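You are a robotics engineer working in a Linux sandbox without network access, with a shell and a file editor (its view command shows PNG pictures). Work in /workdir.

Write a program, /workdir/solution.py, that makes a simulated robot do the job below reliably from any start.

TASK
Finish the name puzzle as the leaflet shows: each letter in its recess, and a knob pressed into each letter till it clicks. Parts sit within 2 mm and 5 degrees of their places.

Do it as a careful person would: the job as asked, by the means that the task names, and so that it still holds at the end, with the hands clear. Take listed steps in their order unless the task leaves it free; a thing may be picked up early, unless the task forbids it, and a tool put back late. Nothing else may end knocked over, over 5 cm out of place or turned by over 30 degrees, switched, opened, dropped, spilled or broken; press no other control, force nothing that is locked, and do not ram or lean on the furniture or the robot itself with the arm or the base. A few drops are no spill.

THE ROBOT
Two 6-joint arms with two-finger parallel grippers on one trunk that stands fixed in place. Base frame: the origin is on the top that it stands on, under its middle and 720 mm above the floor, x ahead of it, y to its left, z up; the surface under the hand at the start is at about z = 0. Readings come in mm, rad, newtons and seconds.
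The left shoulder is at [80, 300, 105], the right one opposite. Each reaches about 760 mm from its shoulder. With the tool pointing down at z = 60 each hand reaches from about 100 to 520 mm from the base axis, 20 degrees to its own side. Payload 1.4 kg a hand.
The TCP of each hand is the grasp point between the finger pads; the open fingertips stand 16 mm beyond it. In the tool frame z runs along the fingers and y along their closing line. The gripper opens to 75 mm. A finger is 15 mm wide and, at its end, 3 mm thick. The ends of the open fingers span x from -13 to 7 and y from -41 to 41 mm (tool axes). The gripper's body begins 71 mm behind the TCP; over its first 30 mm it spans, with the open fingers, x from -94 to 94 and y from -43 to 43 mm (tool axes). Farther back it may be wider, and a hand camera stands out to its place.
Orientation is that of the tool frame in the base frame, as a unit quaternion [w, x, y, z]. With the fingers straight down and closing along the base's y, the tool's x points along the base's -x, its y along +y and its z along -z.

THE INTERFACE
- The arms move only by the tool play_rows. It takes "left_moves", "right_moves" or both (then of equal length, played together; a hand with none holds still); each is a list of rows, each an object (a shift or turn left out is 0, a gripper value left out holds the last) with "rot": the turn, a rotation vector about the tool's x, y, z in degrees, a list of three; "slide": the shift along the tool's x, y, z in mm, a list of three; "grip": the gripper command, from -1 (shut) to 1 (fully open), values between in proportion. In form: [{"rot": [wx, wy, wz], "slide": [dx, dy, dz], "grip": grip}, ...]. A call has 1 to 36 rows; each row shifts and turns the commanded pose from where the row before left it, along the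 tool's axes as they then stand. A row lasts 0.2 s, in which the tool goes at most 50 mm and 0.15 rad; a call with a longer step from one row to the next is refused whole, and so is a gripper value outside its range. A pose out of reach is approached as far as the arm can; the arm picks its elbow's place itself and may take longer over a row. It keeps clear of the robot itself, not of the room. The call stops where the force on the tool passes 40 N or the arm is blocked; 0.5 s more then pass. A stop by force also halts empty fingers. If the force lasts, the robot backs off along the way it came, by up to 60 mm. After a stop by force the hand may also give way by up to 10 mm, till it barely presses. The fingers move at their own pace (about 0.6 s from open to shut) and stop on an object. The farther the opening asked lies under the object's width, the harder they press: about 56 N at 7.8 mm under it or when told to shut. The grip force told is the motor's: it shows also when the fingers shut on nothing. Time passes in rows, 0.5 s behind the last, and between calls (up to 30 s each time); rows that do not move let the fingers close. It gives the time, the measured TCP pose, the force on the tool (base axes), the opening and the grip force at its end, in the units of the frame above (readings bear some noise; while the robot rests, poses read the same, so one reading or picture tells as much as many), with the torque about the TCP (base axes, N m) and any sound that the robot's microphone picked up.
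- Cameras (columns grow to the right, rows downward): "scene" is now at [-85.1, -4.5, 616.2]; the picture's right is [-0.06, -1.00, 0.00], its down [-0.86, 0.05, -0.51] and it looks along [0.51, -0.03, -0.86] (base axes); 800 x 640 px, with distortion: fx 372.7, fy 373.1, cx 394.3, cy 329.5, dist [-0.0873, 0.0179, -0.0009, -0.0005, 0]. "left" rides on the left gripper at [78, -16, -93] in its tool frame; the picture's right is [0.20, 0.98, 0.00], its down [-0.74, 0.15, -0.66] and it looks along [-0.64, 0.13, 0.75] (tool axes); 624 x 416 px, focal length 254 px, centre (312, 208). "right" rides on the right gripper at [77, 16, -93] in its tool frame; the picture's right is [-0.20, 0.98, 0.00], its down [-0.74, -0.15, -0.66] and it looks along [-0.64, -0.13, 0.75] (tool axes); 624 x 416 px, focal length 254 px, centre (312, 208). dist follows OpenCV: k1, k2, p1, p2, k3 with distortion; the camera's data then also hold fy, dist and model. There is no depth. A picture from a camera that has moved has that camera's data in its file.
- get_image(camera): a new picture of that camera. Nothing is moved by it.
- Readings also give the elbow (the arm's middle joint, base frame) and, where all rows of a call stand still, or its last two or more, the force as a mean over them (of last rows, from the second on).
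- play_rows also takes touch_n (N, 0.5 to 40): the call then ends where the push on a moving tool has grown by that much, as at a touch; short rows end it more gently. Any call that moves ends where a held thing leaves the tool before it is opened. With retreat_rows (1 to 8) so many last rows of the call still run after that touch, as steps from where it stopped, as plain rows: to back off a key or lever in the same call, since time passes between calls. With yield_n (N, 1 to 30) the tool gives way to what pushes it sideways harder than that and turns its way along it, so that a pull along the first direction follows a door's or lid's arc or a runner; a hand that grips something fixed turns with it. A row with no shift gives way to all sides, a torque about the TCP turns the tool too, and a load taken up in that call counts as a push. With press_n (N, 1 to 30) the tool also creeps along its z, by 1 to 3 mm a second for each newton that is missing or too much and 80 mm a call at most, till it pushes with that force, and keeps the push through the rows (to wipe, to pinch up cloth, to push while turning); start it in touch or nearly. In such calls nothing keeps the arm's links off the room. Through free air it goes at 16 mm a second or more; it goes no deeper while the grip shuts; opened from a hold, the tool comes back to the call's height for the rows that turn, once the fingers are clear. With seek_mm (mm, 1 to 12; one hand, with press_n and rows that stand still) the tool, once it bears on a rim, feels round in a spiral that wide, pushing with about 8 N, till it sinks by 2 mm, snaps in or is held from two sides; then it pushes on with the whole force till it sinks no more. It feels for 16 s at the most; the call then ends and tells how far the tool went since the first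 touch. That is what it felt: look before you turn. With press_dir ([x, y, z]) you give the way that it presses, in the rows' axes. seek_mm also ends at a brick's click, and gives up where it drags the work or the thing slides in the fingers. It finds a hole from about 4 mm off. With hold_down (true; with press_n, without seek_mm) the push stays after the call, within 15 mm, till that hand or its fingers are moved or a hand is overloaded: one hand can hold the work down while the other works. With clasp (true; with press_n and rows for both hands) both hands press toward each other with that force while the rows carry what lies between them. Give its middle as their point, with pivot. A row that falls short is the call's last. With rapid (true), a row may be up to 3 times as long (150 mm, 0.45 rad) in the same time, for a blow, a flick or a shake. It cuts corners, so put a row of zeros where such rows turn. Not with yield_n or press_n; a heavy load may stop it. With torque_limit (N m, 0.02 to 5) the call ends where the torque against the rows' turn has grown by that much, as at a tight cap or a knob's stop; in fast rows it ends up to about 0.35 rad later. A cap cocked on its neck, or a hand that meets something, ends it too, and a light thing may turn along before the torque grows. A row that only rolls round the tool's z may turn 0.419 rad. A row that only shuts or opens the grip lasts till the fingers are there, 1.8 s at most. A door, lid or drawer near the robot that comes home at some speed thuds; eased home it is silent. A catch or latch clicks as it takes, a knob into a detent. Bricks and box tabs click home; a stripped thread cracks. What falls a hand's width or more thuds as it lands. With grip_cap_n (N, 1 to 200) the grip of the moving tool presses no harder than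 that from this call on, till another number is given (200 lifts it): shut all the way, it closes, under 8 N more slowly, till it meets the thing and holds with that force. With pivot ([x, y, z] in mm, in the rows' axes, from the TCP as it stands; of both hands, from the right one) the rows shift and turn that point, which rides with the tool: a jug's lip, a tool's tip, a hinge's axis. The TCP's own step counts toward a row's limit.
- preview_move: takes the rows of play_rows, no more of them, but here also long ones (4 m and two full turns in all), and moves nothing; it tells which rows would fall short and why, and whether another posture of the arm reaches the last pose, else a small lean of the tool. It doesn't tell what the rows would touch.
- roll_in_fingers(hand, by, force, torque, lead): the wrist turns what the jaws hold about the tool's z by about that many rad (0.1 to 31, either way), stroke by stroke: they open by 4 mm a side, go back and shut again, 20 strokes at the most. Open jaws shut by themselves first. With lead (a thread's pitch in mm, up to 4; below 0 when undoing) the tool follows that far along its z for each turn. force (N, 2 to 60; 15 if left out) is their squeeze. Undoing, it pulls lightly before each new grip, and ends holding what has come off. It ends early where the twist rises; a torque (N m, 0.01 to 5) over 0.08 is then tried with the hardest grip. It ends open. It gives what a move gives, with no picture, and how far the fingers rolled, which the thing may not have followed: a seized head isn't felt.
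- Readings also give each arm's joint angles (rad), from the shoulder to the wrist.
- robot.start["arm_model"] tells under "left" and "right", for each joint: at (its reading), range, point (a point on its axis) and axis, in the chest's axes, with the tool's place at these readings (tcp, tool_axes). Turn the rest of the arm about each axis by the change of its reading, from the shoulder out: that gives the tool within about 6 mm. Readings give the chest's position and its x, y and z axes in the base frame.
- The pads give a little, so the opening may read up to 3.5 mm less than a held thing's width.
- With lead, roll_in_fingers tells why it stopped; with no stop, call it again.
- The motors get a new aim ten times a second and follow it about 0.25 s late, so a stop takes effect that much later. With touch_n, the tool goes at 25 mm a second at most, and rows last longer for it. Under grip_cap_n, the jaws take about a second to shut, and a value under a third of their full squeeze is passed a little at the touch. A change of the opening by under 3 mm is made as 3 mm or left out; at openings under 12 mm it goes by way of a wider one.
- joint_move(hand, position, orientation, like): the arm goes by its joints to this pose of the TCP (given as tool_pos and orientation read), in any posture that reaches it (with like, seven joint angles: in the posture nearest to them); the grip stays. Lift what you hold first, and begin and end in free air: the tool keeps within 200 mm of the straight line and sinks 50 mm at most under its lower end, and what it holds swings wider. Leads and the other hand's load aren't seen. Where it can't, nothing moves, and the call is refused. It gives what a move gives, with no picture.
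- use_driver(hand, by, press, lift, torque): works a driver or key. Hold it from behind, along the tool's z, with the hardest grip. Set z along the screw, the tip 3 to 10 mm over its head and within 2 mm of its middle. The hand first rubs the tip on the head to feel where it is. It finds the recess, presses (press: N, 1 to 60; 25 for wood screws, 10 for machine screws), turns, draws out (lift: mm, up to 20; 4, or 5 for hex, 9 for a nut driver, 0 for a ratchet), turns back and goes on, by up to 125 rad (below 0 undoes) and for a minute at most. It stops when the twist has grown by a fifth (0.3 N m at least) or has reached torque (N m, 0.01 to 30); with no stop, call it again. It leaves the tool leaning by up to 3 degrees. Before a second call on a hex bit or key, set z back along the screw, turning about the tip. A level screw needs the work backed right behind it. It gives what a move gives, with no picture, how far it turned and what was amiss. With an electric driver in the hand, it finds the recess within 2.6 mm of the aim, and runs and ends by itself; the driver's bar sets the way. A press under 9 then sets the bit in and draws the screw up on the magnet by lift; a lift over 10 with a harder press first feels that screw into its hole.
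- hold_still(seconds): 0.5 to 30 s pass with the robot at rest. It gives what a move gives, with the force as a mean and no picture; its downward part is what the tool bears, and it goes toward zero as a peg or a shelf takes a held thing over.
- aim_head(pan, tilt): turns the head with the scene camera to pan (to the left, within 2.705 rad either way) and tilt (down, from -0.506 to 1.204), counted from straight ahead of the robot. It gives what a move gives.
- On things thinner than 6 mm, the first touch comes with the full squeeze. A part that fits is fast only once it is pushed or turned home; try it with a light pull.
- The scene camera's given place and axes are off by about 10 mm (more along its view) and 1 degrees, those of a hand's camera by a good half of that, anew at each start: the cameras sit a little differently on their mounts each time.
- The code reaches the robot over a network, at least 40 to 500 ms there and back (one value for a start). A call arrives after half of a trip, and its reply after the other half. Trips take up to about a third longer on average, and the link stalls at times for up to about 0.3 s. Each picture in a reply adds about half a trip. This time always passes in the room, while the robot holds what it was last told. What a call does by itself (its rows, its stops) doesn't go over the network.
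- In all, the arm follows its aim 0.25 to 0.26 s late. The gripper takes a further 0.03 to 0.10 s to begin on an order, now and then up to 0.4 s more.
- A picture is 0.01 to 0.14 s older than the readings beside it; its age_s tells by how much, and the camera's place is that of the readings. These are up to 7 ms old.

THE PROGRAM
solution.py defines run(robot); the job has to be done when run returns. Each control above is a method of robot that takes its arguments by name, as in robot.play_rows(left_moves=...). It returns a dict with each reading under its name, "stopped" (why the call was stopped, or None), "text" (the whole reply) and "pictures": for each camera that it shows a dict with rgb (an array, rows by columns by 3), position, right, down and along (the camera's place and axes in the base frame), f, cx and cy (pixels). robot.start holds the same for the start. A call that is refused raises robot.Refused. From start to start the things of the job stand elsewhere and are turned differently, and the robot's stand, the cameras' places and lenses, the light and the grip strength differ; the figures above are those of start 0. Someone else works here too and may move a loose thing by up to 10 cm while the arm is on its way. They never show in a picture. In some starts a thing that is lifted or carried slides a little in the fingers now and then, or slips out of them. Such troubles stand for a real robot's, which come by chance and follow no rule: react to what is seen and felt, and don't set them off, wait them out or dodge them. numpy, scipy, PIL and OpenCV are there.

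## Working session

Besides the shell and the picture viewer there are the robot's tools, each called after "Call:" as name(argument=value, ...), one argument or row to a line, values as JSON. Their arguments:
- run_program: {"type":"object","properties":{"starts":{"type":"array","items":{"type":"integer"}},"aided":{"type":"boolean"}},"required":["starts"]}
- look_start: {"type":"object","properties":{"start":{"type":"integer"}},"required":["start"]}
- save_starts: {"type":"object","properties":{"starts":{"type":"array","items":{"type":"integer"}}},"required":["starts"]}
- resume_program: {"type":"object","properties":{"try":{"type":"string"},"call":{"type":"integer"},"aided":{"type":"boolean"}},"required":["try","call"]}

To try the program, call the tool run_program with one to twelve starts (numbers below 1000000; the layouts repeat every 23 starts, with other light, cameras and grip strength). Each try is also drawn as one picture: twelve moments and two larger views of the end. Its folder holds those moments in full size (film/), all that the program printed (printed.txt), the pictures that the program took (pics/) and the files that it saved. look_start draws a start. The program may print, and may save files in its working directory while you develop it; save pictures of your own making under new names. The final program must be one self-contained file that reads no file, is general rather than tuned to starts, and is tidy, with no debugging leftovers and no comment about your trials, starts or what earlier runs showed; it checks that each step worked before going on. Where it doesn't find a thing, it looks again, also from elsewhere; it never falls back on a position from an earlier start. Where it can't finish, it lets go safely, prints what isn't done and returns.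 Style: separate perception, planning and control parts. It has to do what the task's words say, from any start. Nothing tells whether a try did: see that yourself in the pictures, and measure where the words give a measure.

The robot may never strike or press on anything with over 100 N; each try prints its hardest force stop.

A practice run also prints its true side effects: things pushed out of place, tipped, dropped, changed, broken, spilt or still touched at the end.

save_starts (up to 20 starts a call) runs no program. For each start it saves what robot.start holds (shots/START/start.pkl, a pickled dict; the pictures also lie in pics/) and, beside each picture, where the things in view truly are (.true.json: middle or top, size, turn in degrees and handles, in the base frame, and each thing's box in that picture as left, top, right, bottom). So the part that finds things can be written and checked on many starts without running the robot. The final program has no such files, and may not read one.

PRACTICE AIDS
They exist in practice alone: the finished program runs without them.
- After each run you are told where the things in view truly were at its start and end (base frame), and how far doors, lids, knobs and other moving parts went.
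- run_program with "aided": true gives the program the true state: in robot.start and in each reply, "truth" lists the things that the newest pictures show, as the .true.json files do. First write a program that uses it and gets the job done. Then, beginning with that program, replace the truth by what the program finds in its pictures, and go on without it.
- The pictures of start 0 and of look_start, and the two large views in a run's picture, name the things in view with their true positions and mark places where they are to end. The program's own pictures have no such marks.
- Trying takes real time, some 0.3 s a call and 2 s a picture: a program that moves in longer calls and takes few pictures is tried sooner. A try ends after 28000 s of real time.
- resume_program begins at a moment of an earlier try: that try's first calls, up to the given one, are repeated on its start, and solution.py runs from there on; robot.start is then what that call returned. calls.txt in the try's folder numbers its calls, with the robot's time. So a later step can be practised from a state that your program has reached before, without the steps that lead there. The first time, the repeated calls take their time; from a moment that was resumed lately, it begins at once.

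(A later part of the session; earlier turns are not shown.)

```bash
cd /workdir/dev; wc -l src/*; cat build.sh; cat src/10_geometry.py src/20_models.py
```

```text
   137 src/10_geometry.py
   317 src/20_models.py
   375 src/30_perception.py
   128 src/40_parts.py
   190 src/45_knobs.py
   216 src/50_planning.py
   286 src/55_moves.py
   284 src/70_control.py
   545 src/80_job.py
    24 src/95_dev.py
  2502 total
#!/bin/bash
# build.sh [extra file]   -> solution.py with dev hooks ;  build.sh final -> without
cd /workdir
if [ "$1" = final ]; then cat dev/src/[1-8]*.py | grep -v '#DEV$' > solution.py
else cat dev/src/*.py > dev/lib.py; cat dev/lib.py $1 > solution.py; fi
python -m py_compile solution.py && wc -l solution.py
"""Finish the name puzzle: each letter into its recess, then a knob into each letter.

Lengths are in mm and angles in rad.  A pose is a 4 x 4 matrix, in the robot's base frame
unless something else is said; most helpers also take stacks of poses.

The file has five parts: geometry and models, perception, planning, control, and the job.
"""
import itertools
from collections import Counter
from dataclasses import dataclass, replace

import cv2
import numpy as np
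from scipy.ndimage import map_coordinates
from scipy.optimize import least_squares
from scipy.spatial.transform import Rotation

# ======================================================================================
# Geometry
# ======================================================================================

X, Y, Z = np.eye(3)
DEG = np.pi / 180
invert = np.linalg.inv


def length(vectors):
    return np.linalg.norm(vectors, axis=-1)


def unit(vectors):
    return vectors / np.maximum(length(vectors), 1e-12)[..., None]


def shift(offset):
    """The pose that only shifts."""
    offset = np.asarray(offset, float)
    result = np.tile(np.eye(4), offset.shape[:-1] + (1, 1))
    result[..., :3, 3] = offset
    return result


def turn(axis, angle):
    """The pose that only turns about a unit axis."""
    cross = np.zeros((4, 4))
    cross[:3, :3] = np.cross(np.eye(3), axis)
    angle = np.asarray(angle, float)[..., None, None]
    return np.eye(4) + np.sin(angle) * cross + (1 - np.cos(angle)) * (cross @ cross)


def twist(vector):
    """The pose of a shift and a rotation vector."""
    vector = np.asarray(vector, float)
    return shift(vector[:3]) @ turn(unit(vector[3:]), length(vector[3:]))


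def untwist(pose):
    """The shift and the rotation vector of a pose."""
    return np.concatenate([pose[..., :3, 3], Rotation.from_matrix(pose[..., :3, :3]).as_rotvec()], axis=-1)


def carry(pose, points):
    """Points given in a pose's frame, in the frame around it."""
    points = np.asarray(points, float)
    if pose.ndim == 2:
        return points @ pose[:3, :3].T + pose[:3, 3]
    if points.ndim == 1:
        return pose[..., :3, :3] @ points + pose[..., :3, 3]
    return points @ np.swapaxes(pose[..., :3, :3], -1, -2) + pose[..., None, :3, 3]


def place(pose):
    return pose[..., :3, 3]


def heading(pose):
    return np.arctan2(pose[..., 1, 0], pose[..., 0, 0])


def raised(pose, height):
    return shift(height * Z) @ pose


def at_height(points, z):
    """Points of a plane, given a third coordinate."""
    points = np.asarray(points, float)
    return np.concatenate([points[..., :2], np.broadcast_to(z, points.shape[:-1])[..., None]], axis=-1)


def between(start, end, shares):
    """Poses on the straight way from one pose to another."""
    step = untwist(invert(start) @ end)
    return start @ shift(np.multiply.outer(shares, step[:3])) @ turn(unit(step[3:]), np.multiply(shares, length(step[3:])))


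def rectangle(left, right, near, far):
    return np.array([(left, near), (right, near), (right, far), (left, far)], float)


def circle(count):
    angles = np.arange(count) * 2 * np.pi / count
    return np.stack([np.cos(angles), np.sin(angles)], axis=1)


def sides(polygon):
    """Directions, outward normals and lengths of an anticlockwise polygon's sides."""
    steps = np.roll(polygon, -1, axis=0) - polygon
    along = unit(steps)
    return along, along[:, ::-1] * [1, -1], length(steps)


def grown(polygon, margin):
    normals = sides(polygon)[1]
    before = np.roll(normals, 1, axis=0)
    return polygon + margin * (normals + before) / (1 + (normals * before).sum(1))[:, None]


def along_sides(polygon, spacing, from_corner):
    """Points along a polygon, off its corners, with their sides' directions and normals."""
    rows = []
    for corner, along, normal, size in zip(polygon, *sides(polygon)):
        count = max(1, int((size - 2 * from_corner) / spacing) + 1)
        for distance in size / 2 + spacing * (np.arange(count) - (count - 1) / 2):
            rows.append((corner + distance * along, along, normal))
    return np.moveaxis(np.array(rows), 1, 0)


def hull(points):
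    return cv2.convexHull(np.asarray(points, np.float32))[:, 0]


def depth_in(polygon, points):
    """How far points lie inside a polygon; below zero outside."""
    outline = polygon.astype(np.float32)
    return np.array([cv2.pointPolygonTest(outline, (float(p[0]), float(p[1])), True) for p in points])


# ======================================================================================
# Models: the robot
# ======================================================================================

HANDS = ("left", "right")
SIDE = {"left": 1.0, "right": -1.0}
FINGERS_DOWN = np.diag([-1.0, 1.0, -1.0, 1.0])
FULL_OPENING = 75.0
FINGER_END = 16.0

# Joints: yaw, shoulder, elbow, wrist pitch, wrist side, roll.  The elbow is never let come near straight.
JOINT_LOW = np.array([-2.5, -1.536, 0.6, -1.536, -1.536, -2.059])
JOINT_HIGH = np.array([2.5, 2.059, 3.054, 1.536, 1.536, 2.059])
SHOULDER = np.array([20.0, 0.0, 105.0])
UPPER_ARM = 264.0
FOREARM = np.array([245.0, 0.0, 60.0])
FOOT_PLATE = rectangle(-36, 36, -100, 100)
WRIST_LINK = 74.0
WRIST_TO_TCP = np.array([44.0, 0.0, 166.3])

# A finger in the tool frame, with y counted outward from its pad.
FINGER_OUTER_EDGE = np.array([(7.26, 2.56, 16.12), (7.32, 7.42, -11.38), (7.65, 25.4, -55.44)])
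FINGER_PAD_EDGE = np.array([(6.54, 0.1, 16.03), (-4.75, -0.09, 15.59), (-53.73, 1.53, -41.0)])
FINGER_BALLS = np.array(
    [(x, 1.3, 14.7, 1.3) for x in (5.6, 1.0, -3.8)]
    + [(x, y, z, y) for xs, y, z in (((5, -2, -8), 1.9, 10), ((4.5, -4, -12), 2.5, 4), ((4, -7, -18), 3.3, -4),
                                     ((3, -11, -26), 4.5, -14), ((0, -18, -36), 7.5, -28), ((-3, -30, -58), 11, -44),
                                     ((-5, -45, -84), 13, -60)) for x in xs])


def arm_foot(hand):
    return np.array([60.0, 300.0 * SIDE[hand], 0.0])


def link_poses(hand, joints):
    """Poses of the upper arm, the forearm, the wrist and the tool."""
    yaw, shoulder, elbow, pitch, side, roll = np.moveaxis(joints, -1, 0)
    upper = shift(arm_foot(hand)) @ turn(Z, yaw) @ shift(SHOULDER) @ turn(Y, shoulder)
    fore = upper @ shift(UPPER_ARM * Z) @ turn(Y, elbow - np.pi / 2)
    wrist = fore @ shift(FOREARM) @ turn(Y, pitch - np.pi / 2) @ shift(-WRIST_LINK * Z)
    return upper, fore, wrist, wrist @ turn(X, side) @ turn(Z, roll) @ FINGERS_DOWN @ shift(WRIST_TO_TCP)


def tool_pose(hand, joints):
    return link_poses(hand, joints)[3]


def solve_joints(hand, tool):
    """Joint angles for a tool pose, whatever the joints' ranges; NaN beyond the arm's length."""
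    x, y, z = np.moveaxis(carry(tool, -WRIST_TO_TCP) - arm_foot(hand), -1, 0)
    yaw = np.arctan2(y, x)
    rest = turn(Z, -yaw) @ tool @ FINGERS_DOWN
    side = -np.arcsin(np.clip(rest[..., 1, 2], -1, 1))
    lean = np.arctan2(rest[..., 0, 2], rest[..., 2, 2])
    roll = np.arctan2(rest[..., 1, 0], rest[..., 1, 1])
    out = np.hypot(x, y) - SHOULDER[0] + WRIST_LINK * np.sin(lean)
    up = z - SHOULDER[2] + WRIST_LINK * np.cos(lean)
    span = np.hypot(out, up)
    cosine = (UPPER_ARM ** 2 + span ** 2 - length(FOREARM) ** 2) / (2 * UPPER_ARM * span)
    shoulder = np.arctan2(out, up) - np.arccos(np.where(np.abs(cosine) < 1, cosine, np.nan))
    slope = np.arctan2(FOREARM[2], FOREARM[0]) - np.arctan2(up - UPPER_ARM * np.cos(shoulder),
                                                            out - UPPER_ARM * np.sin(shoulder))
    return np.stack([yaw, shoulder, slope - shoulder + np.pi / 2, lean - slope + np.pi / 2, side, roll], axis=-1)


def joint_room(joints):
    """The least angle left to the end of a joint's range."""
    return np.nan_to_num(np.minimum(joints - JOINT_LOW, JOINT_HIGH - joints).min(axis=-1), nan=-1.0)


def gravity_moments(joints):
    """The moments in N m with which the arm's own weight turns its joints."""
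    _, shoulder, elbow, pitch, side, _ = np.moveaxis(joints, -1, 0)
    lean = shoulder + elbow + pitch - np.pi
    at_wrist = -1.35 * np.sin(lean)
    at_elbow = 5.4 * np.sin(shoulder + elbow - 0.275) + at_wrist
    return np.stack([0 * side, 8.8 * np.sin(shoulder) + at_elbow, at_elbow, at_wrist,
                     -0.48 * np.sin(side) * np.cos(lean), 0 * side], axis=-1)


class Chain:
    """An arm's true kinematics, with the errors of its joint readings.

    Its terms are each joint's offset, gain, play and give under the arm's weight, and the offsets of its foot and its tool.
    """
    MIDDLE = np.array([0.0, 0.2, 1.8, 1.1, 0.0, 0.0])
    USUAL = np.array([np.zeros(6), np.zeros(6), (-2.9, -0.7, -0.5, -0.6, -0.4, -0.9), (0, 0.75, 1.15, 4.6, 0, 0),
                      (2000, 0, -2300, 0, -13.3, 0), (-1000, 0, -1400, 0, -1.7, 0)]) * 1e-3
    SPREAD = np.array([np.full(6, 30), np.full(6, 3), np.full(6, 0.6), (0, 0.2, 0.3, 1.5, 1.5, 0),
                       (7000, 7000, 1000, 6, 6, 1), (600, 600, 700, 3, 3, 3)]) * 1e-3
    WRIST_SLACK = np.array([0, 0, 0, 2.0, 4.4, 0]) * 1e-3

    def __init__(self, hand):
        self.hand = hand
        self.set_terms(self.USUAL)

    def set_terms(self, terms):
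        self.offset, self.gain, self.play, self.give = terms[:4]
        self.foot = shift(arm_foot(self.hand)) @ twist(terms[4]) @ shift(-arm_foot(self.hand))
        self.tool_offset = twist(terms[5])

    def error(self, readings, trend):
        """What to add to joint readings; trend is the way that each joint last moved."""
        moments = gravity_moments(readings + self.offset)
        return (self.offset + self.gain * (readings - self.MIDDLE) + self.play * trend
                + self.give * (moments - gravity_moments(self.MIDDLE)) + self.WRIST_SLACK * np.tanh(moments / 0.15))

    def links(self, joints):
        upper, fore, wrist, tool = link_poses(self.hand, joints)
        return [self.foot @ link for link in (upper, fore, wrist, tool @ self.tool_offset)]

    def tool(self, joints):
        return self.foot @ tool_pose(self.hand, joints) @ self.tool_offset

    def jacobian(self, joints, point):
        """How a point of the tool moves with each joint, one row for each."""
        places = carry(self.tool(joints + np.vstack([np.zeros(6), 1e-5 * np.eye(6)])), point)
        return (places[1:] - places[0]) / 1e-5

    def joints_for(self, tool):
        return solve_joints(self.hand, invert(self.foot) @ tool @ invert(self.tool_offset))


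def finger_points(points, side, opening):
    """Points of the finger on one side, in the tool frame."""
    return points[:, :3] * [1, side, 1] + side * opening / 2 * Y


def finger_balls(opening):
    """Balls (x, y, z, radius) that cover both fingers, in the tool frame."""
    return np.vstack([np.c_[finger_points(FINGER_BALLS, side, opening), FINGER_BALLS[:, 3]] for side in (-1, 1)])


def body_balls(hand):
    """Balls that cover the gripper's body and its camera, in the tool frame."""
    side = SIDE[hand]
    return np.array([(x, y, -79, 11) for x in (0, -44, -84) for y in (-35, 0, 35)]
                    + [(-44, 0, z, 32) for z in (-105, -135, -166)]
                    + [(-78, 0, -100, 16), (84, -16 * side, -102, 24), (45, -8 * side, -112, 9), (15, 0, -116, 9)], float)


NO_LOAD = np.zeros((0, 4))
WRIST_BALLS = np.array([(0, 0, WRIST_LINK, 42), (52, 0, 0, 42), (62, 0, 15, 40)], float)
FOREARM_BALLS = np.array([(0, 0, 0, 55), (80, 0, 30, 45), (165, 0, 45, 42)], float)

# ======================================================================================
# Models: the puzzle and its work place
# ======================================================================================

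# A letter's frame lies in the middle of its underside, x along the name and y up the letter.
NAME = "HAZEL"
OUTLINES = {name: np.array(points, float) for name, points in {
    "H": [(-23, -28), (-8, -28), (-8, -7.6), (8, -7.6), (8, -28), (23, -28), (23, 28), (8, 28), (8, 7.6), (-8, 7.6),
          (-8, 28), (-23, 28)],
    "A": [(-26, -28), (-10.6, -28), (-7.4, -17.6), (7.4, -17.6), (10.6, -28), (26, -28), (9, 28), (-9, 28)],
    "Z": [(-22, -28), (22, -28), (22, -14), (-2, -14), (22, 14.8), (22, 28), (-22, 28), (-22, 14), (2, 14), (-22, -14.8)],
    "E": [(-21, -28), (21, -28), (21, -14.8), (-6, -14.8), (-6, -6.6), (15, -6.6), (15, 6.6), (-6, 6.6), (-6, 14.8),
          (21, 14.8), (21, 28), (-21, 28)],
    "L": [(-20, -28), (20, -28), (20, -12.8), (-4, -12.8), (-4, 28), (-20, 28)]}.items()}
HOLES = {"H": (0.0, 0.0), "A": (0.0, 15.1), "Z": (0.0, 0.0), "E": (-11.0, 0.0), "L": (-12.0, -8.4)}
LETTER_THICKNESS = 15.0
LETTER_BEVEL = 0.9
HOLE_RADIUS = 2.8
# Range of hue; and how rich the wood or the board can be in that hue, at the least and at the most.
COLOURS = {"H": (332, 369, 0.07, 0.2), "A": (12, 42, 0.25, 0.5), "Z": (42, 66, 0.25, 0.5),
           "E": (85, 165, 0.06, 0.1), "L": (203, 240, 0.07, 0.2)}
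# Weights of red, green and blue whose sum falls off from a letter to wood, board and shade alike.
TINTS = {"H": (1, -1, 0), "A": (1, -0.7, -0.3), "Z": (0.3, 0.7, -1), "E": (-0.8, 1, -0.2), "L": (-1, 0, 1)}

# The base's frame lies in the middle of its top, with its axes like those of a seated letter.
RECESS_PLACES = {"H": -128.0, "A": -61.0, "Z": 5.0, "E": 69.0, "L": 131.0}
RECESS_DEPTH = 4.25
RECESS_RIM = 0.95
RECESS_CHAMFER = 0.55
SHADE_DEPTH = 1.3  # a wall's dark band shows this much below the wall itself
BASE_TOP = 18.0
BASE_OUTLINE = rectangle(-175, 175, -46, 46)
BOARD_TOP = 6.0
BOARD_OUTLINE = rectangle(-420, 420, -140, 100)
STOP_TOP = 16.0
STOPS_OUTLINE = rectangle(-181, 181, -52, 52)
STAND_PLACES = np.array([(-375, -50), (-375, -5), (-375, 40), (375, -25), (375, 20)], float)
STAND_OUTLINE = rectangle(-9, 9, -9, 9)
# A higher table, the shelf, overhangs the board; the leaflet leans back on it.
SHELF_FRONT, SHELF_UNDERSIDE, SHELF_TOP = 105.0, 104.0, 140.0
LEAFLET_LEAN = 36 * DEG

# A knob's frame lies in the middle of its head, with z toward the peg.  Profile: (z, radius).
KNOB_PROFILE = np.array([(-6.45, 3.9), (-5.6, 5.5), (-4.4, 6.3), (-3.3, 6.55), (2.6, 6.55), (4.2, 5.95), (6.0, 4.35),
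                         (7.3, 4.05), (9.5, 4.45), (13.65, 5.35), (13.65, 2.85), (20.5, 2.8), (21.5, 2.2)])
HEAD_RADIUS = 6.5
KNOB_MIDDLE = 7.0 * Z
KNOB_SHOULDER = 13.65
KNOB_TIP = 21.5
KNOB_DROOP = 7 * DEG
PEG_LENGTH = KNOB_TIP - KNOB_SHOULDER


def seat_pose(base, name):
    """The pose of a letter that lies in its recess."""
    return base @ shift([RECESS_PLACES[name], 0, -RECESS_DEPTH])


def lying_knob(head, direction, droop=KNOB_DROOP):
    """The pose of a knob whose peg points in a direction of the table and droops."""
    return shift(head) @ turn(Z, direction) @ turn(Y, np.pi / 2 + np.asarray(droop))


def standing_knob(mouth):
    """The pose of a knob that stands in a hole, from the pose of the hole's mouth."""
    return mouth @ FINGERS_DOWN @ shift(-KNOB_SHOULDER * Z)


def swing_of(held):
    """How far a held knob's peg points from the tool's z toward its x."""
    return np.arctan2(held[..., 0, 2], held[..., 2, 2])


@dataclass(eq=False)
class Knob:
    """A knob, and how clearly it was last seen."""
    pose: np.ndarray
    clarity: float = 1.0
    name = "knob"
    foot = KNOB_TIP * Z
    shell = np.vstack([at_height(circle(12) * radius, z) for z, radius in KNOB_PROFILE])
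    balls = np.array([(0, 0, 0, 6.5), (0, 0, 10.5, 5), (0, 0, 18.5, 3)], float)

    @property
    def middle(self):
        return carry(self.pose, KNOB_MIDDLE)

    def solids(self):
        """Outlines on the table, each with the heights of its bottom and its top."""
        shell = carry(self.pose, self.shell)
        return [(hull(shell[:, :2]), shell[:, 2].min(), shell[:, 2].max())]


@dataclass(eq=False)
class Letter:
    """A letter; it has no pose while its place is unknown."""
    name: str
    pose: np.ndarray = None
    clarity: float = 0.0
    seated: bool = False
    has_knob: bool = False
    clicked: bool = False
    foot = np.zeros(3)

    @property
    def middle(self):
        return carry(self.pose, LETTER_THICKNESS / 2 * Z)

    @property
    def mouth(self):
        return self.pose @ shift([*HOLES[self.name], LETTER_THICKNESS])

    @property
    def shell(self):
        return np.vstack([at_height(OUTLINES[self.name], z) for z in (0, LETTER_THICKNESS)])

    @property
    def balls(self):
        points = along_sides(grown(OUTLINES[self.name], -2), 10, 0)[0]
        return np.c_[at_height(points, 2.0), np.full(len(points), 2.0)]

    def solids(self):
        shell = carry(self.pose, self.shell)
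        own = [(face[:, :2], shell[:, 2].min(), shell[:, 2].max()) for face in np.split(shell, 2)]
        return own + (Knob(standing_knob(self.mouth)).solids() if self.has_knob else [])


class Workplace:
    """What is known of the table: the base, the letters, the loose knobs, and other things that lie about."""

    def __init__(self, base):
        self.base = base
        self.letters = {name: Letter(name) for name in NAME}
        self.knobs = []
        self.clutter = []

    @property
    def parts(self):
        return [letter for letter in self.letters.values() if letter.pose is not None] + self.knobs

    @property
    def stands(self):
        """The mouths of the holes in the stands that are meant for the knobs."""
        return self.base @ shift(at_height(STAND_PLACES, STOP_TOP - BASE_TOP))

    def forget(self, part):
        if part in self.knobs:
            self.knobs.remove(part)
        elif isinstance(part, Letter):
            part.pose, part.clarity, part.seated = None, 0.0, False

    def is_all_known(self):
        letters = self.letters.values()
        knobs = sum(letter.has_knob for letter in letters) + sum(knob.clarity > 0.5 for knob in self.knobs)
        return all(letter.pose is not None for letter in letters) and knobs >= len(NAME)

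    def on_table(self, outline):
        """An outline of the base's frame in the table's coordinates."""
        return carry(self.base, at_height(outline, 0))[..., :2]

    def floor(self, points, margin=0.0):
        """The height of what lies under points: the table, the board, a stop or the base."""
        local = carry(invert(self.base), at_height(points, BASE_TOP))[..., :2]
        levels = ((BOARD_OUTLINE, BOARD_TOP), (STOPS_OUTLINE, STOP_TOP), (BASE_OUTLINE, BASE_TOP))
        return np.max([top * np.all((local > outline[0] - margin) & (local < outline[2] + margin), axis=-1)
                       for outline, top in levels], axis=0)

    def in_work_area(self, points):
        local = carry(invert(self.base), points)
        return (np.abs(local[..., 0]) < 600) & (local[..., 1] > -290) & (local[..., 1] < 190)
```

```bash
cd /workdir/dev; cat src/30_perception.py
```

```text
# ======================================================================================
# Perception: pictures, and fitting a model's edges to them
# ======================================================================================


def blurred(image, sigma):
    return cv2.GaussianBlur(image, (0, 0), sigma)


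def fill(image, polygon, value=1):
    """Paint a polygon whose corners need not be whole pixels."""
    cv2.fillPoly(image, [np.round(np.clip(polygon, -9999, 9999) * 16).astype(np.int32)], value, shift=4)


def lookup(image, pixels):
    """The picture's values between its pixels."""
    if image.ndim == 3:
        return np.stack([lookup(image[..., channel], pixels) for channel in range(image.shape[2])], axis=-1)
    return map_coordinates(image, [pixels[..., 1], pixels[..., 0]], order=1, mode="nearest")


def stated_pose(picture):
    """The camera's pose as its picture states it."""
    pose = shift(picture["position"])
    pose[:3, :3] = Rotation.from_matrix(np.c_[picture["right"], picture["down"], picture["along"]]).as_matrix()
    return pose


class Lens:
    """Turns points of a camera's frame into pixels, and knows which pixels are hidden."""

    def __init__(self, picture):
        self.focal = np.array([picture["f"], picture.get("fy", picture["f"])])
        self.centre = np.array([picture["cx"], picture["cy"]], float)
        self.distortion = np.array(picture.get("dist", np.zeros(5)), float)
        self.hidden = np.zeros(picture["rgb"].shape[:2], np.uint8)

    def project(self, points):
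        x, y = np.moveaxis(points[..., :2] / np.maximum(points[..., 2:], 1.0), -1, 0)
        if self.distortion.any():
            k1, k2, p1, p2, k3 = self.distortion
            square = np.minimum(x * x + y * y, 2.5)
            gain = 1 + square * (k1 + square * (k2 + square * k3))
            x, y = (x * gain + 2 * p1 * x * y + p2 * (square + 2 * x * x),
                    y * gain + 2 * p2 * x * y + p1 * (square + 2 * y * y))
        return np.stack([x, y], axis=-1) * self.focal + self.centre

    def shows(self, pixels, border=4):
        size = np.array(self.hidden.shape[::-1])
        whole = np.clip(np.round(pixels), 0, size - 1).astype(int)
        inside = np.all((pixels >= border) & (pixels < size - border), axis=-1)
        return inside & (self.hidden[whole[..., 1], whole[..., 0]] == 0)

    def hide(self, outlines, margin=3):
        """Mark what lies within some outlines in the picture, or near them."""
        covered = np.zeros_like(self.hidden)
        for outline in outlines:
            fill(covered, outline)
        self.hidden |= cv2.dilate(covered, cv2.getStructuringElement(cv2.MORPH_ELLIPSE, (2 * margin + 1,) * 2))

    def hide_hand(self, mount, opening, margin=3):
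        """Mark what the fingers and the gripper's body cover."""
        outer, pad = FINGER_OUTER_EDGE, FINGER_PAD_EDGE
        root = np.array([(7.6, 28, -62), (7.6, 2, -62), (-80, 2, -62)])
        pieces = [finger_points(np.vstack(piece), side, opening) for side in (-1, 1)
                  for piece in ((outer[:2], pad), (outer[1:], pad[2:], [(7, 0.8, -11)], root))]
        pieces.append(np.array([(x, y, z) for x in (7.6, -80) for y in (-60, 60) for z in (-61, -90)]))
        self.hidden[:] = 0
        self.hide([hull(self.project(carry(invert(mount), piece))) for piece in pieces], margin)


class View(Lens):
    """A picture with the pose of its camera."""

    def __init__(self, picture, pose):
        super().__init__(picture)
        self.rgb = picture["rgb"].astype(np.float32)
        self.smooth = blurred(self.rgb, 0.7)
        self.move_to(pose)

    def move_to(self, pose):
        self.pose, self.eye = pose, place(pose)

    def pixels(self, points):
        return self.project(carry(invert(self.pose), points))

    def sees(self, points):
        return self.shows(self.pixels(points))

    def hide_solid(self, points):
        """Mark what a convex thing covers."""
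        local = carry(invert(self.pose), points)
        if local[:, 2].min() > 10:
            self.hide([hull(self.project(local))])

    def hide_part(self, part):
        if isinstance(part, Knob):
            self.hide_solid(carry(part.pose, part.shell))
        elif carry(invert(self.pose) @ part.pose, part.shell)[:, 2].min() > 10:
            layers = [at_height(OUTLINES[part.name], z) for z in np.linspace(0, LETTER_THICKNESS, 8)]
            self.hide(self.pixels(carry(part.pose, layers)))

    def hide_knobs(self, workplace):
        """Mark the knobs that stand in letters."""
        for letter in workplace.letters.values():
            if letter.has_knob and letter.pose is not None:
                self.hide_part(Knob(standing_knob(letter.mouth)))

    def hide_things(self, workplace, base_too=True):
        """Mark what is no loose knob: letters, stands, the arms' feet, clutter and, unless told not to, the base."""
        self.hide_knobs(workplace)
        for letter in workplace.letters.values():
            if letter.pose is not None and not letter.seated:
                self.hide_solid(carry(letter.pose, letter.shell))
            elif letter.pose is not None and base_too:
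                self.hide_part(letter)
        outlines = [workplace.on_table(stand + STAND_OUTLINE) for stand in STAND_PLACES]
        outlines += [arm_foot(hand)[:2] + FOOT_PLATE for hand in HANDS] + workplace.clutter
        if base_too:
            outlines += [workplace.on_table(rectangle(u, u + 45, -48, 48)) for u in np.linspace(-177, 132, 8)]
        for outline in outlines:
            self.hide_solid(np.vstack([at_height(outline, BOARD_TOP), at_height(outline, STOP_TOP)]))

    def scale(self, point):
        """Pixels for each mm at a point."""
        return self.focal[0] / max(carry(invert(self.pose), point)[2], 1.0)

    def on_plane(self, pixels, z):
        """Where the rays of pixels meet a level plane; for a lens without distortion."""
        rays = at_height((pixels - self.centre) / self.focal, 1.0) @ self.pose[:3, :3].T
        return self.eye + rays * ((z - self.eye[2]) / np.minimum(rays[..., 2], -1e-6))[..., None]

    def flattened(self, image, frame, half_size, cell=1.0):
        """An image redrawn in the xy plane of a frame, and where it is to be seen."""
        xs, ys = (np.arange(-half, half + cell / 2, cell) for half in half_size)
        pixels = self.pixels(carry(frame, at_height(np.dstack(np.meshgrid(xs, ys)), 0))).astype(np.float32)
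        return cv2.remap(image, pixels, None, cv2.INTER_LINEAR, borderMode=cv2.BORDER_REPLICATE), self.shows(pixels)

    def colour(self, name, hue_slack=0.0):
        """How much richer in a letter's hue each pixel is than the background; glare and shade change that little."""
        low, high, least, most = COLOURS[name]
        hue, saturation, value = cv2.split(cv2.cvtColor(self.smooth / 255, cv2.COLOR_RGB2HSV))
        off_hue = np.abs((hue - (low + high) / 2 + 180) % 360 - 180) - (high - low) / 2
        richness = saturation * np.sqrt(value)
        background = richness[(off_hue < 12) & (richness < most) & (value > 0.3)]
        level = max(np.percentile(background, 70) if background.size > 3000 else 0, least)
        return np.clip(0.5 + (hue_slack - off_hue) / 6, 0, 1) * np.clip((richness - level - 0.03) / (0.6 * level + 0.12), 0, 1)

    def edge_normals(self, pose, points, along, outward):
        """Pixels of edge points, and the edges' normals there on their outward side."""
        pixels = self.pixels(carry(pose, points))
        normals = unit(self.pixels(carry(pose, points + 0.1 * along)) - pixels)[:, ::-1] * [1, -1]
        towards = self.pixels(carry(pose, points + 0.1 * outward)) - pixels
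        return pixels, normals * np.sign((normals * towards).sum(1))[:, None]


def slopes(image, pixels, normals, reach):
    """The image's slope across edges, at steps of half a pixel within a reach of them."""
    steps = np.arange(-reach, reach + 0.1, 0.5)
    line = pixels[:, None] + steps[:, None] * normals[:, None]
    sideways = (normals[:, ::-1] * [1, -1])[:, None] * 0.8
    return np.gradient(sum(lookup(image, line + k * sideways) for k in (-1, 0, 1)) / 3, 0.5, axis=1)


def strongest(response):
    """Offsets and heights of the peaks in rows of responses that were taken by slopes()."""
    rows = np.arange(len(response))
    best = np.clip(response.argmax(1), 1, response.shape[1] - 2)
    before, peak, after = (response[rows, best + k] for k in (-1, 0, 1))
    fraction = np.clip(0.5 * (before - after) / np.minimum(before - 2 * peak + after, -1e-9), -1, 1)
    return (best + fraction - (response.shape[1] - 1) / 2) / 2, peak


@dataclass
class Edges:
    """Model points, and how far along its normal the picture's edge lies from each."""
    points: np.ndarray
    normals: np.ndarray
    offsets: np.ndarray
    found: np.ndarray
    on_outline: np.ndarray


@dataclass
class Fit:
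    """A fitted pose; support is the share of the edge points in sight that agree with it."""
    pose: np.ndarray
    information: np.ndarray
    support: float
    count: int


def trust(shifts, turns):
    """The information matrix of a pose that is known within so many mm and rad."""
    return np.diag(1 / np.r_[np.broadcast_to(shifts, 3), np.broadcast_to(turns, 3)] ** 2)


def trust_moved(information, relative):
    """A frame's information matrix, for a frame that stands at a pose relative to it."""
    rotation, adjoint = relative[:3, :3], np.zeros((6, 6))
    adjoint[:3, :3] = adjoint[3:, 3:] = rotation
    adjoint[:3, 3:] = np.cross(np.eye(3), place(relative)) @ rotation
    return adjoint.T @ information @ adjoint


def fit_pose(view, pose, measure, reaches, prior, expected=None):
    """Move a pose until the model's edges lie on the picture's, searching ever closer.

    measure(pose, reach) gives the Edges.  The prior holds the pose near the expected one.
    Blur makes outlines look wider or narrower; that is fitted along with the pose.
    """
    expected = pose if expected is None else expected
    weights_of_prior = np.zeros((7, 7))
    weights_of_prior[:6, :6], weights_of_prior[6, 6] = prior, 1 / 0.3 ** 2
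    for reach in reaches:
        edges = measure(pose, reach)
        if edges.found.sum() < 8:
            return Fit(pose, np.zeros((6, 6)), 0.0, 0)
        pixels = view.pixels(carry(pose, edges.points))
        moved = [view.pixels(carry(pose @ twist(step), edges.points)) for step in 1e-4 * np.eye(6)]
        jacobian = np.c_[((np.array(moved) - pixels) * edges.normals).sum(2).T / 1e-4, edges.on_outline]
        drift = np.r_[untwist(invert(expected) @ pose), 0]
        errors, noise = edges.offsets, max(0.7, reach / 3)
        for _ in range(5):
            weights = edges.found / (1 + (errors / max(0.4, reach / 4)) ** 2) / noise ** 2
            information = jacobian.T @ (jacobian * weights[:, None])
            step = np.linalg.solve(information + weights_of_prior,
                                   jacobian.T @ (weights * edges.offsets) - weights_of_prior @ drift)
            errors = edges.offsets - jacobian @ step
        pose = pose @ twist(step[:6])
    agree = edges.found & (np.abs(errors) < 0.8)
    return Fit(pose, information[:6, :6], agree.mean(), int(agree.sum()))


# ======================================================================================
# Perception: the fingers and the base, and the calibration that they give
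# ======================================================================================


def finger_edges(opening):
    """Points on the open fingers' outlines, with the edges' directions and outward sides."""
    outer, pad = FINGER_OUTER_EDGE, FINGER_PAD_EDGE
    end = (outer[0] + pad[0]) / 2
    pieces = [(outer[0], outer[1], np.linspace(0.08, 0.92, 10), Y), (outer[1], outer[2], np.linspace(0.08, 0.85, 10), Y),
              (pad[1], pad[2], np.linspace(0.05, 0.6, 10), -Y), (pad[0], pad[1], (0.35, 0.65), -Y),
              (end - Y / 2, end + Y / 2, (0.3, 0.5, 0.7), Z)]
    rows = np.array([(a + share * (b - a), unit(b - a), outward) for a, b, shares, outward in pieces for share in shares])
    return [np.vstack([finger_points(rows[:, k], side, opening * (k == 0)) for side in (-1, 1)]) for k in range(3)]


def find_mount(pictures, stated_mount, opening):
    """The camera's pose on the tool, from the outlines of the open fingers."""
    view = View(pictures[0], np.eye(4))
    brightness = np.mean([blurred(picture["rgb"].max(2).astype(np.float32), 0.8) for picture in pictures], axis=0)
    soft = np.log(blurred(brightness, 1.5) + 15)
    gradient = np.dstack(np.gradient(soft)[::-1])
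    points, along, outward = finger_edges(opening)
    tool = invert(stated_mount)
    normals = view.edge_normals(tool, points, along, outward)[1]
    across = np.arange(-16, 17, 1.5)
    trials = shift(list(itertools.product(across, across, np.arange(-24, 25, 4)))) @ tool
    scores = np.clip((lookup(gradient, view.project(carry(trials, points))) * normals).sum(2), -0.12, 0.12).sum(1)

    def measure(pose, reach):
        pixels, normals = view.edge_normals(pose, points, along, outward)
        offsets, peaks = strongest(slopes(brightness, pixels, normals, reach))
        return Edges(points, normals, offsets, peaks > 3, np.zeros(len(points)))
    fit = fit_pose(view, trials[scores.argmax()], measure, (5, 3, 2, 2), trust(20, 0.008))
    return invert(fit.pose) if fit.support > 0.6 else None


def find_base_roughly(view):
    """The base in a wide view: a bright strip with the darker board all round it."""
    brightness = np.log(view.smooth[..., 0] + 20)
    template = np.full((70, 200), -1.0, np.float32)
    template[12:58, 12:188] = 1
    template -= template.mean()
    best = (0.45, None)
    for angle in np.arange(-24, 25, 3) * DEG:
        frame = shift([280, 0, BASE_TOP]) @ turn(Z, angle - np.pi / 2)
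        flat, seen = view.flattened(brightness, frame, (700, 200), 2.0)
        flat[~seen] = np.median(flat[seen])
        _, score, _, corner = cv2.minMaxLoc(cv2.matchTemplate(flat, template, cv2.TM_CCOEFF_NORMED))
        if score > best[0]:
            best = (score, frame @ shift([2 * corner[0] + 199 - 700, 2 * corner[1] + 69 - 200, 0]))
    return best[1]


def recess_walls(names, eye):
    """Tops, feet and directions of the recesses' walls that an eye sees, in the base's frame."""
    rows = []
    for name in names:
        rim = grown(OUTLINES[name], RECESS_RIM) + [RECESS_PLACES[name], 0]
        points, along, normals = along_sides(rim, 2.0, 3.0)
        feet = at_height(points - RECESS_CHAMFER * normals, -RECESS_DEPTH)
        facing = ((eye[:2] - points) * normals).sum(1) < -0.05 * eye[2]
        free = depth_in(rim, feet + (eye - feet) * RECESS_DEPTH / (eye[2] + RECESS_DEPTH)) > 0.9
        rows.append(np.stack([at_height(points, -SHADE_DEPTH), feet - SHADE_DEPTH * Z, at_height(along, 0)])[:, facing & free])
    return np.concatenate(rows, axis=1)


def recess_edges(view, names, base, reach):
    """Look for the dark walls of empty recesses."""
    tops, feet, along = recess_walls(names, carry(invert(base), view.eye))
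    shown = view.sees(carry(base, tops)) & view.sees(carry(base, feet))
    tops, feet, along = tops[shown], feet[shown], along[shown]
    middles = (tops + feet) / 2
    pixels, normals = view.edge_normals(base, middles, along, feet - tops)
    half = np.maximum(((view.pixels(carry(base, feet)) - pixels) * normals).sum(1), 1)[:, None] * normals
    blue = view.smooth[..., 2]
    offsets, peaks = strongest(slopes(blue, pixels + half, normals, reach) - slopes(blue, pixels - half, normals, reach))
    return Edges(middles, normals, offsets, peaks > 10, np.zeros(len(middles)))


def fit_empty_base(view, base, reaches, prior, expected=None):
    return fit_pose(view, base, lambda pose, reach: recess_edges(view, NAME, pose, reach), reaches, prior, expected)


def find_base(view, guess):
    """The empty base in a hand camera's view, from a guess that may be some centimetres off."""
    flat, seen = view.flattened(np.log(view.rgb[..., 2] + 20), guess, (240, 110))
    lines = blurred(np.minimum(cv2.morphologyEx(flat, cv2.MORPH_BLACKHAT, np.ones((9, 9))), 0.8) * seen, 2).astype(np.float32)
    tops, feet, _ = recess_walls(NAME, carry(invert(guess), view.eye))
    best = (-1.0, guess)
    for angle, size in itertools.product(np.arange(-9, 9.1, 1.5) * DEG, (0.92, 0.96, 1.0, 1.04, 1.08)):
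        cells = np.round(carry(turn(Z, angle), (tops + feet) / 2)[:, :2] * size + [180, 60]).astype(int)
        template = np.zeros((121, 361), np.float32)
        template[np.clip(cells[:, 1], 0, 120), np.clip(cells[:, 0], 0, 360)] = 1
        _, score, _, corner = cv2.minMaxLoc(cv2.matchTemplate(lines, template, cv2.TM_CCORR))
        if score > best[0]:
            pose = guess @ shift([corner[0] - 60, corner[1] - 50, 0]) @ turn(Z, angle)
            pose[:3, 3] = view.eye + (place(pose) - view.eye) / size
            best = (score, pose)
    return fit_empty_base(view, best[1], (12, 8, 5, 3, 2, 2), trust(60, 0.2))


def scene_correction(view, base, rough_base):
    """What to apply to the scene camera's stated pose, so that it sees the base where it is."""
    prior = trust_moved(trust(10, 0.02), invert(view.pose) @ base)
    fit = fit_empty_base(view, rough_base, (4, 3, 2, 2), prior, base)
    return base @ invert(fit.pose if fit.support > 0.6 else rough_base)


class Calibration:
    """Fits both arms' chains, together with the base's pose, to sightings of the base."""
    SPREAD = np.r_[Chain.SPREAD.ravel(), Chain.SPREAD.ravel(), 15.0, 15.0, 0.04]

    def __init__(self, chains, rough_base):
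        self.chains = chains
        self.base = self.rough_base = rough_base
        self.scaled = np.zeros(len(self.SPREAD))
        self.sightings = {chain: [] for chain in chains}

    def add(self, chain, readings, trend, tool_on_base, information):
        """Note where a tool stood in the base's frame at these joint readings."""
        covariance = 2 * invert(information + trust(100, 1)) + invert(trust(0.45, 0.0018))
        self.sightings[chain].append((readings, trend, tool_on_base, np.linalg.cholesky(invert(covariance)).T))

    def residuals(self, scaled):
        *terms, x, y, angle = scaled * self.SPREAD
        self.base = self.rough_base @ shift([x, y, 0]) @ turn(Z, angle)
        errors = [scaled]
        for chain, own in zip(self.chains, np.reshape(terms, (2, -1, 6))):
            chain.set_terms(Chain.USUAL + own)
            if self.sightings[chain]:
                readings, trends, tools, weights = map(np.array, zip(*self.sightings[chain]))
                model = chain.tool(readings + chain.error(readings, trends))
                errors.append((weights @ untwist(invert(self.base @ tools) @ model)[..., None]).ravel())
        return np.concatenate(errors)

    def solve(self):
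        self.scaled = least_squares(self.residuals, self.scaled, loss="soft_l1", f_scale=2.5, ftol=1e-4).x
        self.residuals(self.scaled)
```

```bash
cd /workdir/dev; cat src/40_parts.py
```

```text
# ======================================================================================
# Perception: letters
# ======================================================================================


def letter_outline(name, eye):
    """Edge points of a letter's top for an eye in its frame, and which of them border on something else than its sides."""
    outline = OUTLINES[name]
    points, along, normals = along_sides(outline, 2.0, 1.5)
    steepness = ((eye[:2] - points) * normals).sum(1) / (eye[2] - LETTER_THICKNESS)
    beside = at_height(points + 1.5 * normals, LETTER_THICKNESS)
    past = [beside + (beside - eye) * depth / (eye[2] - LETTER_THICKNESS) for depth in np.linspace(0, LETTER_THICKNESS, 5)]
    free = (steepness <= 0) & np.all([depth_in(outline, points) < -0.5 for points in past], axis=0)
    keep, ring = free | (np.abs(steepness) > 0.2), circle(12)
    points = np.r_[at_height(points[keep], LETTER_THICKNESS - LETTER_BEVEL),
                   at_height(HOLES[name] + HOLE_RADIUS * ring, LETTER_THICKNESS - 0.3)]
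    return (points, at_height(np.r_[along[keep], ring[:, ::-1] * [-1, 1]], 0), at_height(np.r_[normals[keep], -ring], 0),
            np.r_[free[keep], np.ones(len(ring), bool)])


def letter_edges(view, colour, name, pose, reach):
    """Look for the border of a letter's colour and, once close, for the edges between its top and its sides."""
    points, along, outward, on_outline = letter_outline(name, carry(invert(pose), view.eye))
    keep = view.sees(carry(pose, points)) & (on_outline | (reach < 4))
    pixels, normals = view.edge_normals(pose, points[keep], along[keep], outward[keep])
    across = slopes(view.smooth, pixels, normals, reach)
    offsets, peaks = strongest(np.maximum(-across @ TINTS[name], 0) + 0.5 * length(across) * ~on_outline[keep, None])
    found = (peaks > 2.5) & (lookup(colour, pixels + (offsets[:, None] - 2.5) * normals) > 0.15)
    return Edges(points[keep], normals, offsets, found, on_outline[keep])


def fit_letter(view, name, pose, reaches, prior):
    colour = blurred(view.colour(name, 14), 0.8)
    return fit_pose(view, pose, lambda pose, reach: letter_edges(view, colour, name, pose, reach), reaches, prior)


def find_seat(view, name, workplace, is_empty):
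    """A letter's pose in its recess as a view has it, by the recesses and the seated letters nearest to it."""
    near = [letter for letter in workplace.letters.values() if abs(RECESS_PLACES[letter.name] - RECESS_PLACES[name]) < 140]
    empty = [letter.name for letter in near if not letter.seated and (is_empty or letter.name != name)]
    colours = {letter.name: blurred(view.colour(letter.name, 14), 0.8) for letter in near if letter.seated and letter.name != name}
    to_base = invert(seat_pose(np.eye(4), name))

    def measure(seat, reach):
        sets = [(to_base, recess_edges(view, empty, seat @ to_base, reach))] if empty else []
        for other, colour in colours.items():
            frame = seat_pose(to_base, other)
            sets.append((frame, letter_edges(view, colour, other, seat @ frame, reach)))
        return Edges(*map(np.concatenate, zip(*((carry(frame, edges.points), edges.normals, edges.offsets, edges.found, edges.on_outline)
                                                for frame, edges in sets))))
    seat = seat_pose(workplace.base, name)
    fit = fit_pose(view, seat, measure, (6, 4, 3, 2, 2), trust((1.2, 1.2, 0.5), 0.002))
    trace("      seat", fit.support, fit.count, D(invert(seat) @ fit.pose))  #DEV
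    return fit.pose if fit.support > 0.45 and fit.count >= 12 else seat


def letter_template(name, angle, sweep, cell, half):
    """A letter seen in its top's plane, where its foot seems swept aside: 1 on it, -1 beside it."""
    top = carry(turn(Z, angle), at_height(OUTLINES[name], 0))[:, :2]
    body = np.zeros((2 * half + 1,) * 2, np.uint8)
    for share in np.linspace(0, 1, 6):
        fill(body, (top + share * sweep) / cell + half)
    return ((2.0 * body - cv2.dilate(body, np.ones((11, 11)))) / body.sum()).astype(np.float32)


def find_letter(view, name, workplace, near, radius):
    """The best fit of a letter that lies within a radius of a place, or None."""
    cell, half, window = 1.5, 38, 50
    frame = shift(at_height(near, BOARD_TOP + LETTER_THICKNESS))
    colour, seen = view.flattened(np.minimum(2 * view.colour(name), 1), frame, (radius + window * cell,) * 2, cell)
    evidence = ((2 * colour - 1) * seen).astype(np.float32)
    heaps = (cv2.blur(colour * seen, (27, 27)) - cv2.blur(colour * seen, (91, 91)))[window:-window, window:-window]
    trials = []
    for _ in range(4):
        _, height, _, (column, row) = cv2.minMaxLoc(heaps)
        cv2.circle(heaps, (column, row), 22, 0.0, -1)
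        spot = place(frame) + [column * cell - radius, row * cell - radius, 0]
        if height < 0.12 or not workplace.in_work_area(spot):
            continue
        patch = evidence[row:row + 2 * window + 1, column:column + 2 * window + 1]
        sweep = (view.eye - spot)[:2] * LETTER_THICKNESS / (view.eye[2] - BOARD_TOP)
        for angle in np.arange(0, 360, 8) * DEG:
            scores = cv2.matchTemplate(patch, letter_template(name, angle, sweep, cell, half), cv2.TM_CCORR)
            _, score, _, corner = cv2.minMaxLoc(scores)
            top = spot + at_height((np.array(corner) + half - window) * cell, 0)
            top += (view.eye - top) * (workplace.floor(top) - BOARD_TOP) / (view.eye - top)[2]
            trials.append((score, shift(top - LETTER_THICKNESS * Z) @ turn(Z, angle)))
    fits = []
    for score, pose in sorted(trials, key=lambda trial: -trial[0])[:4]:
        if score > 0.25:
            reach = np.clip(round(5 * view.scale(place(pose))), 3, 9)
            fits.append(fit_letter(view, name, pose, (reach, reach, 4, 3, 2, 2), trust((20, 20, 4), (0.1, 0.1, 0.3))))
    fits = [fit for fit in fits if fit.support > 0.55 and fit.count >= 45]
    return max(fits, key=lambda fit: fit.count * fit.support, default=None)


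def seat_misfit(view, name, workplace):
    """How far a letter's corners seem to be from their places in the recess, in units of what a view can tell."""
    seat = find_seat(view, name, workplace, False)
    fit = fit_letter(view, name, seat, (6, 4, 3, 2, 2), trust(3, 0.05))
    corners = at_height(OUTLINES[name], LETTER_THICKNESS)
    misses, sights = carry(fit.pose, corners) - carry(seat, corners), unit(view.eye - carry(seat, corners))
    misfit = np.hypot(length(np.cross(misses, sights)) / 0.7, (misses * sights).sum(1) / 1.8).max()
    trace("   recess", name, fit.support, fit.count, D(invert(seat) @ fit.pose), misses[:, 2].max(), "misfit", misfit)  #DEV
    return misfit if fit.support > 0.6 and fit.count >= 35 else np.inf


def find_held_letter(view, name, tool, expected):
    """The pose in the tool's frame of a letter between the fingers, which may have slid; or None."""
    fits = []
    for reaches, turns in (((7, 5, 3, 2, 2), (0.015, 0.06, 0.015)), ((14, 10, 7, 5, 3, 2, 2), (0.08, 0.25, 0.1))):
        prior = trust_moved(trust((reaches[0] / 2, 0.6, reaches[0] / 3), turns), expected)
        fits.append(fit_letter(view, name, tool @ expected, reaches, prior))
        trace("      held", fits[-1].support, fits[-1].count, D(expected @ invert(tool @ expected) @ fits[-1].pose @ invert(expected)))  #DEV
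    fit = fits[int(fits[1].count > 1.15 * fits[0].count)]
    return invert(tool) @ fit.pose if fit.support > 0.4 and fit.count >= 25 else None


def find_clutter(view, workplace):
    """Outlines of the heaps of cloth on the table; they have the Z's colour, but are too big for it."""
    frame = workplace.base @ shift([0, -110, BOARD_TOP - BASE_TOP])
    flat, seen = view.flattened(view.colour("Z", 4), frame, (760, 190), 2.0)
    cloth = cv2.morphologyEx(((flat > 0.3) & seen).astype(np.uint8), cv2.MORPH_CLOSE, np.ones((5, 5)))
    outlines = cv2.findContours(cv2.morphologyEx(cloth, cv2.MORPH_OPEN, np.ones((19, 19))), cv2.RETR_EXTERNAL, cv2.CHAIN_APPROX_SIMPLE)[0]
    return [carry(frame, at_height(hull(outline) * 2 - [760, 190], 0))[:, :2]
            for outline in outlines if cv2.contourArea(outline) * 4 > 5000]
```

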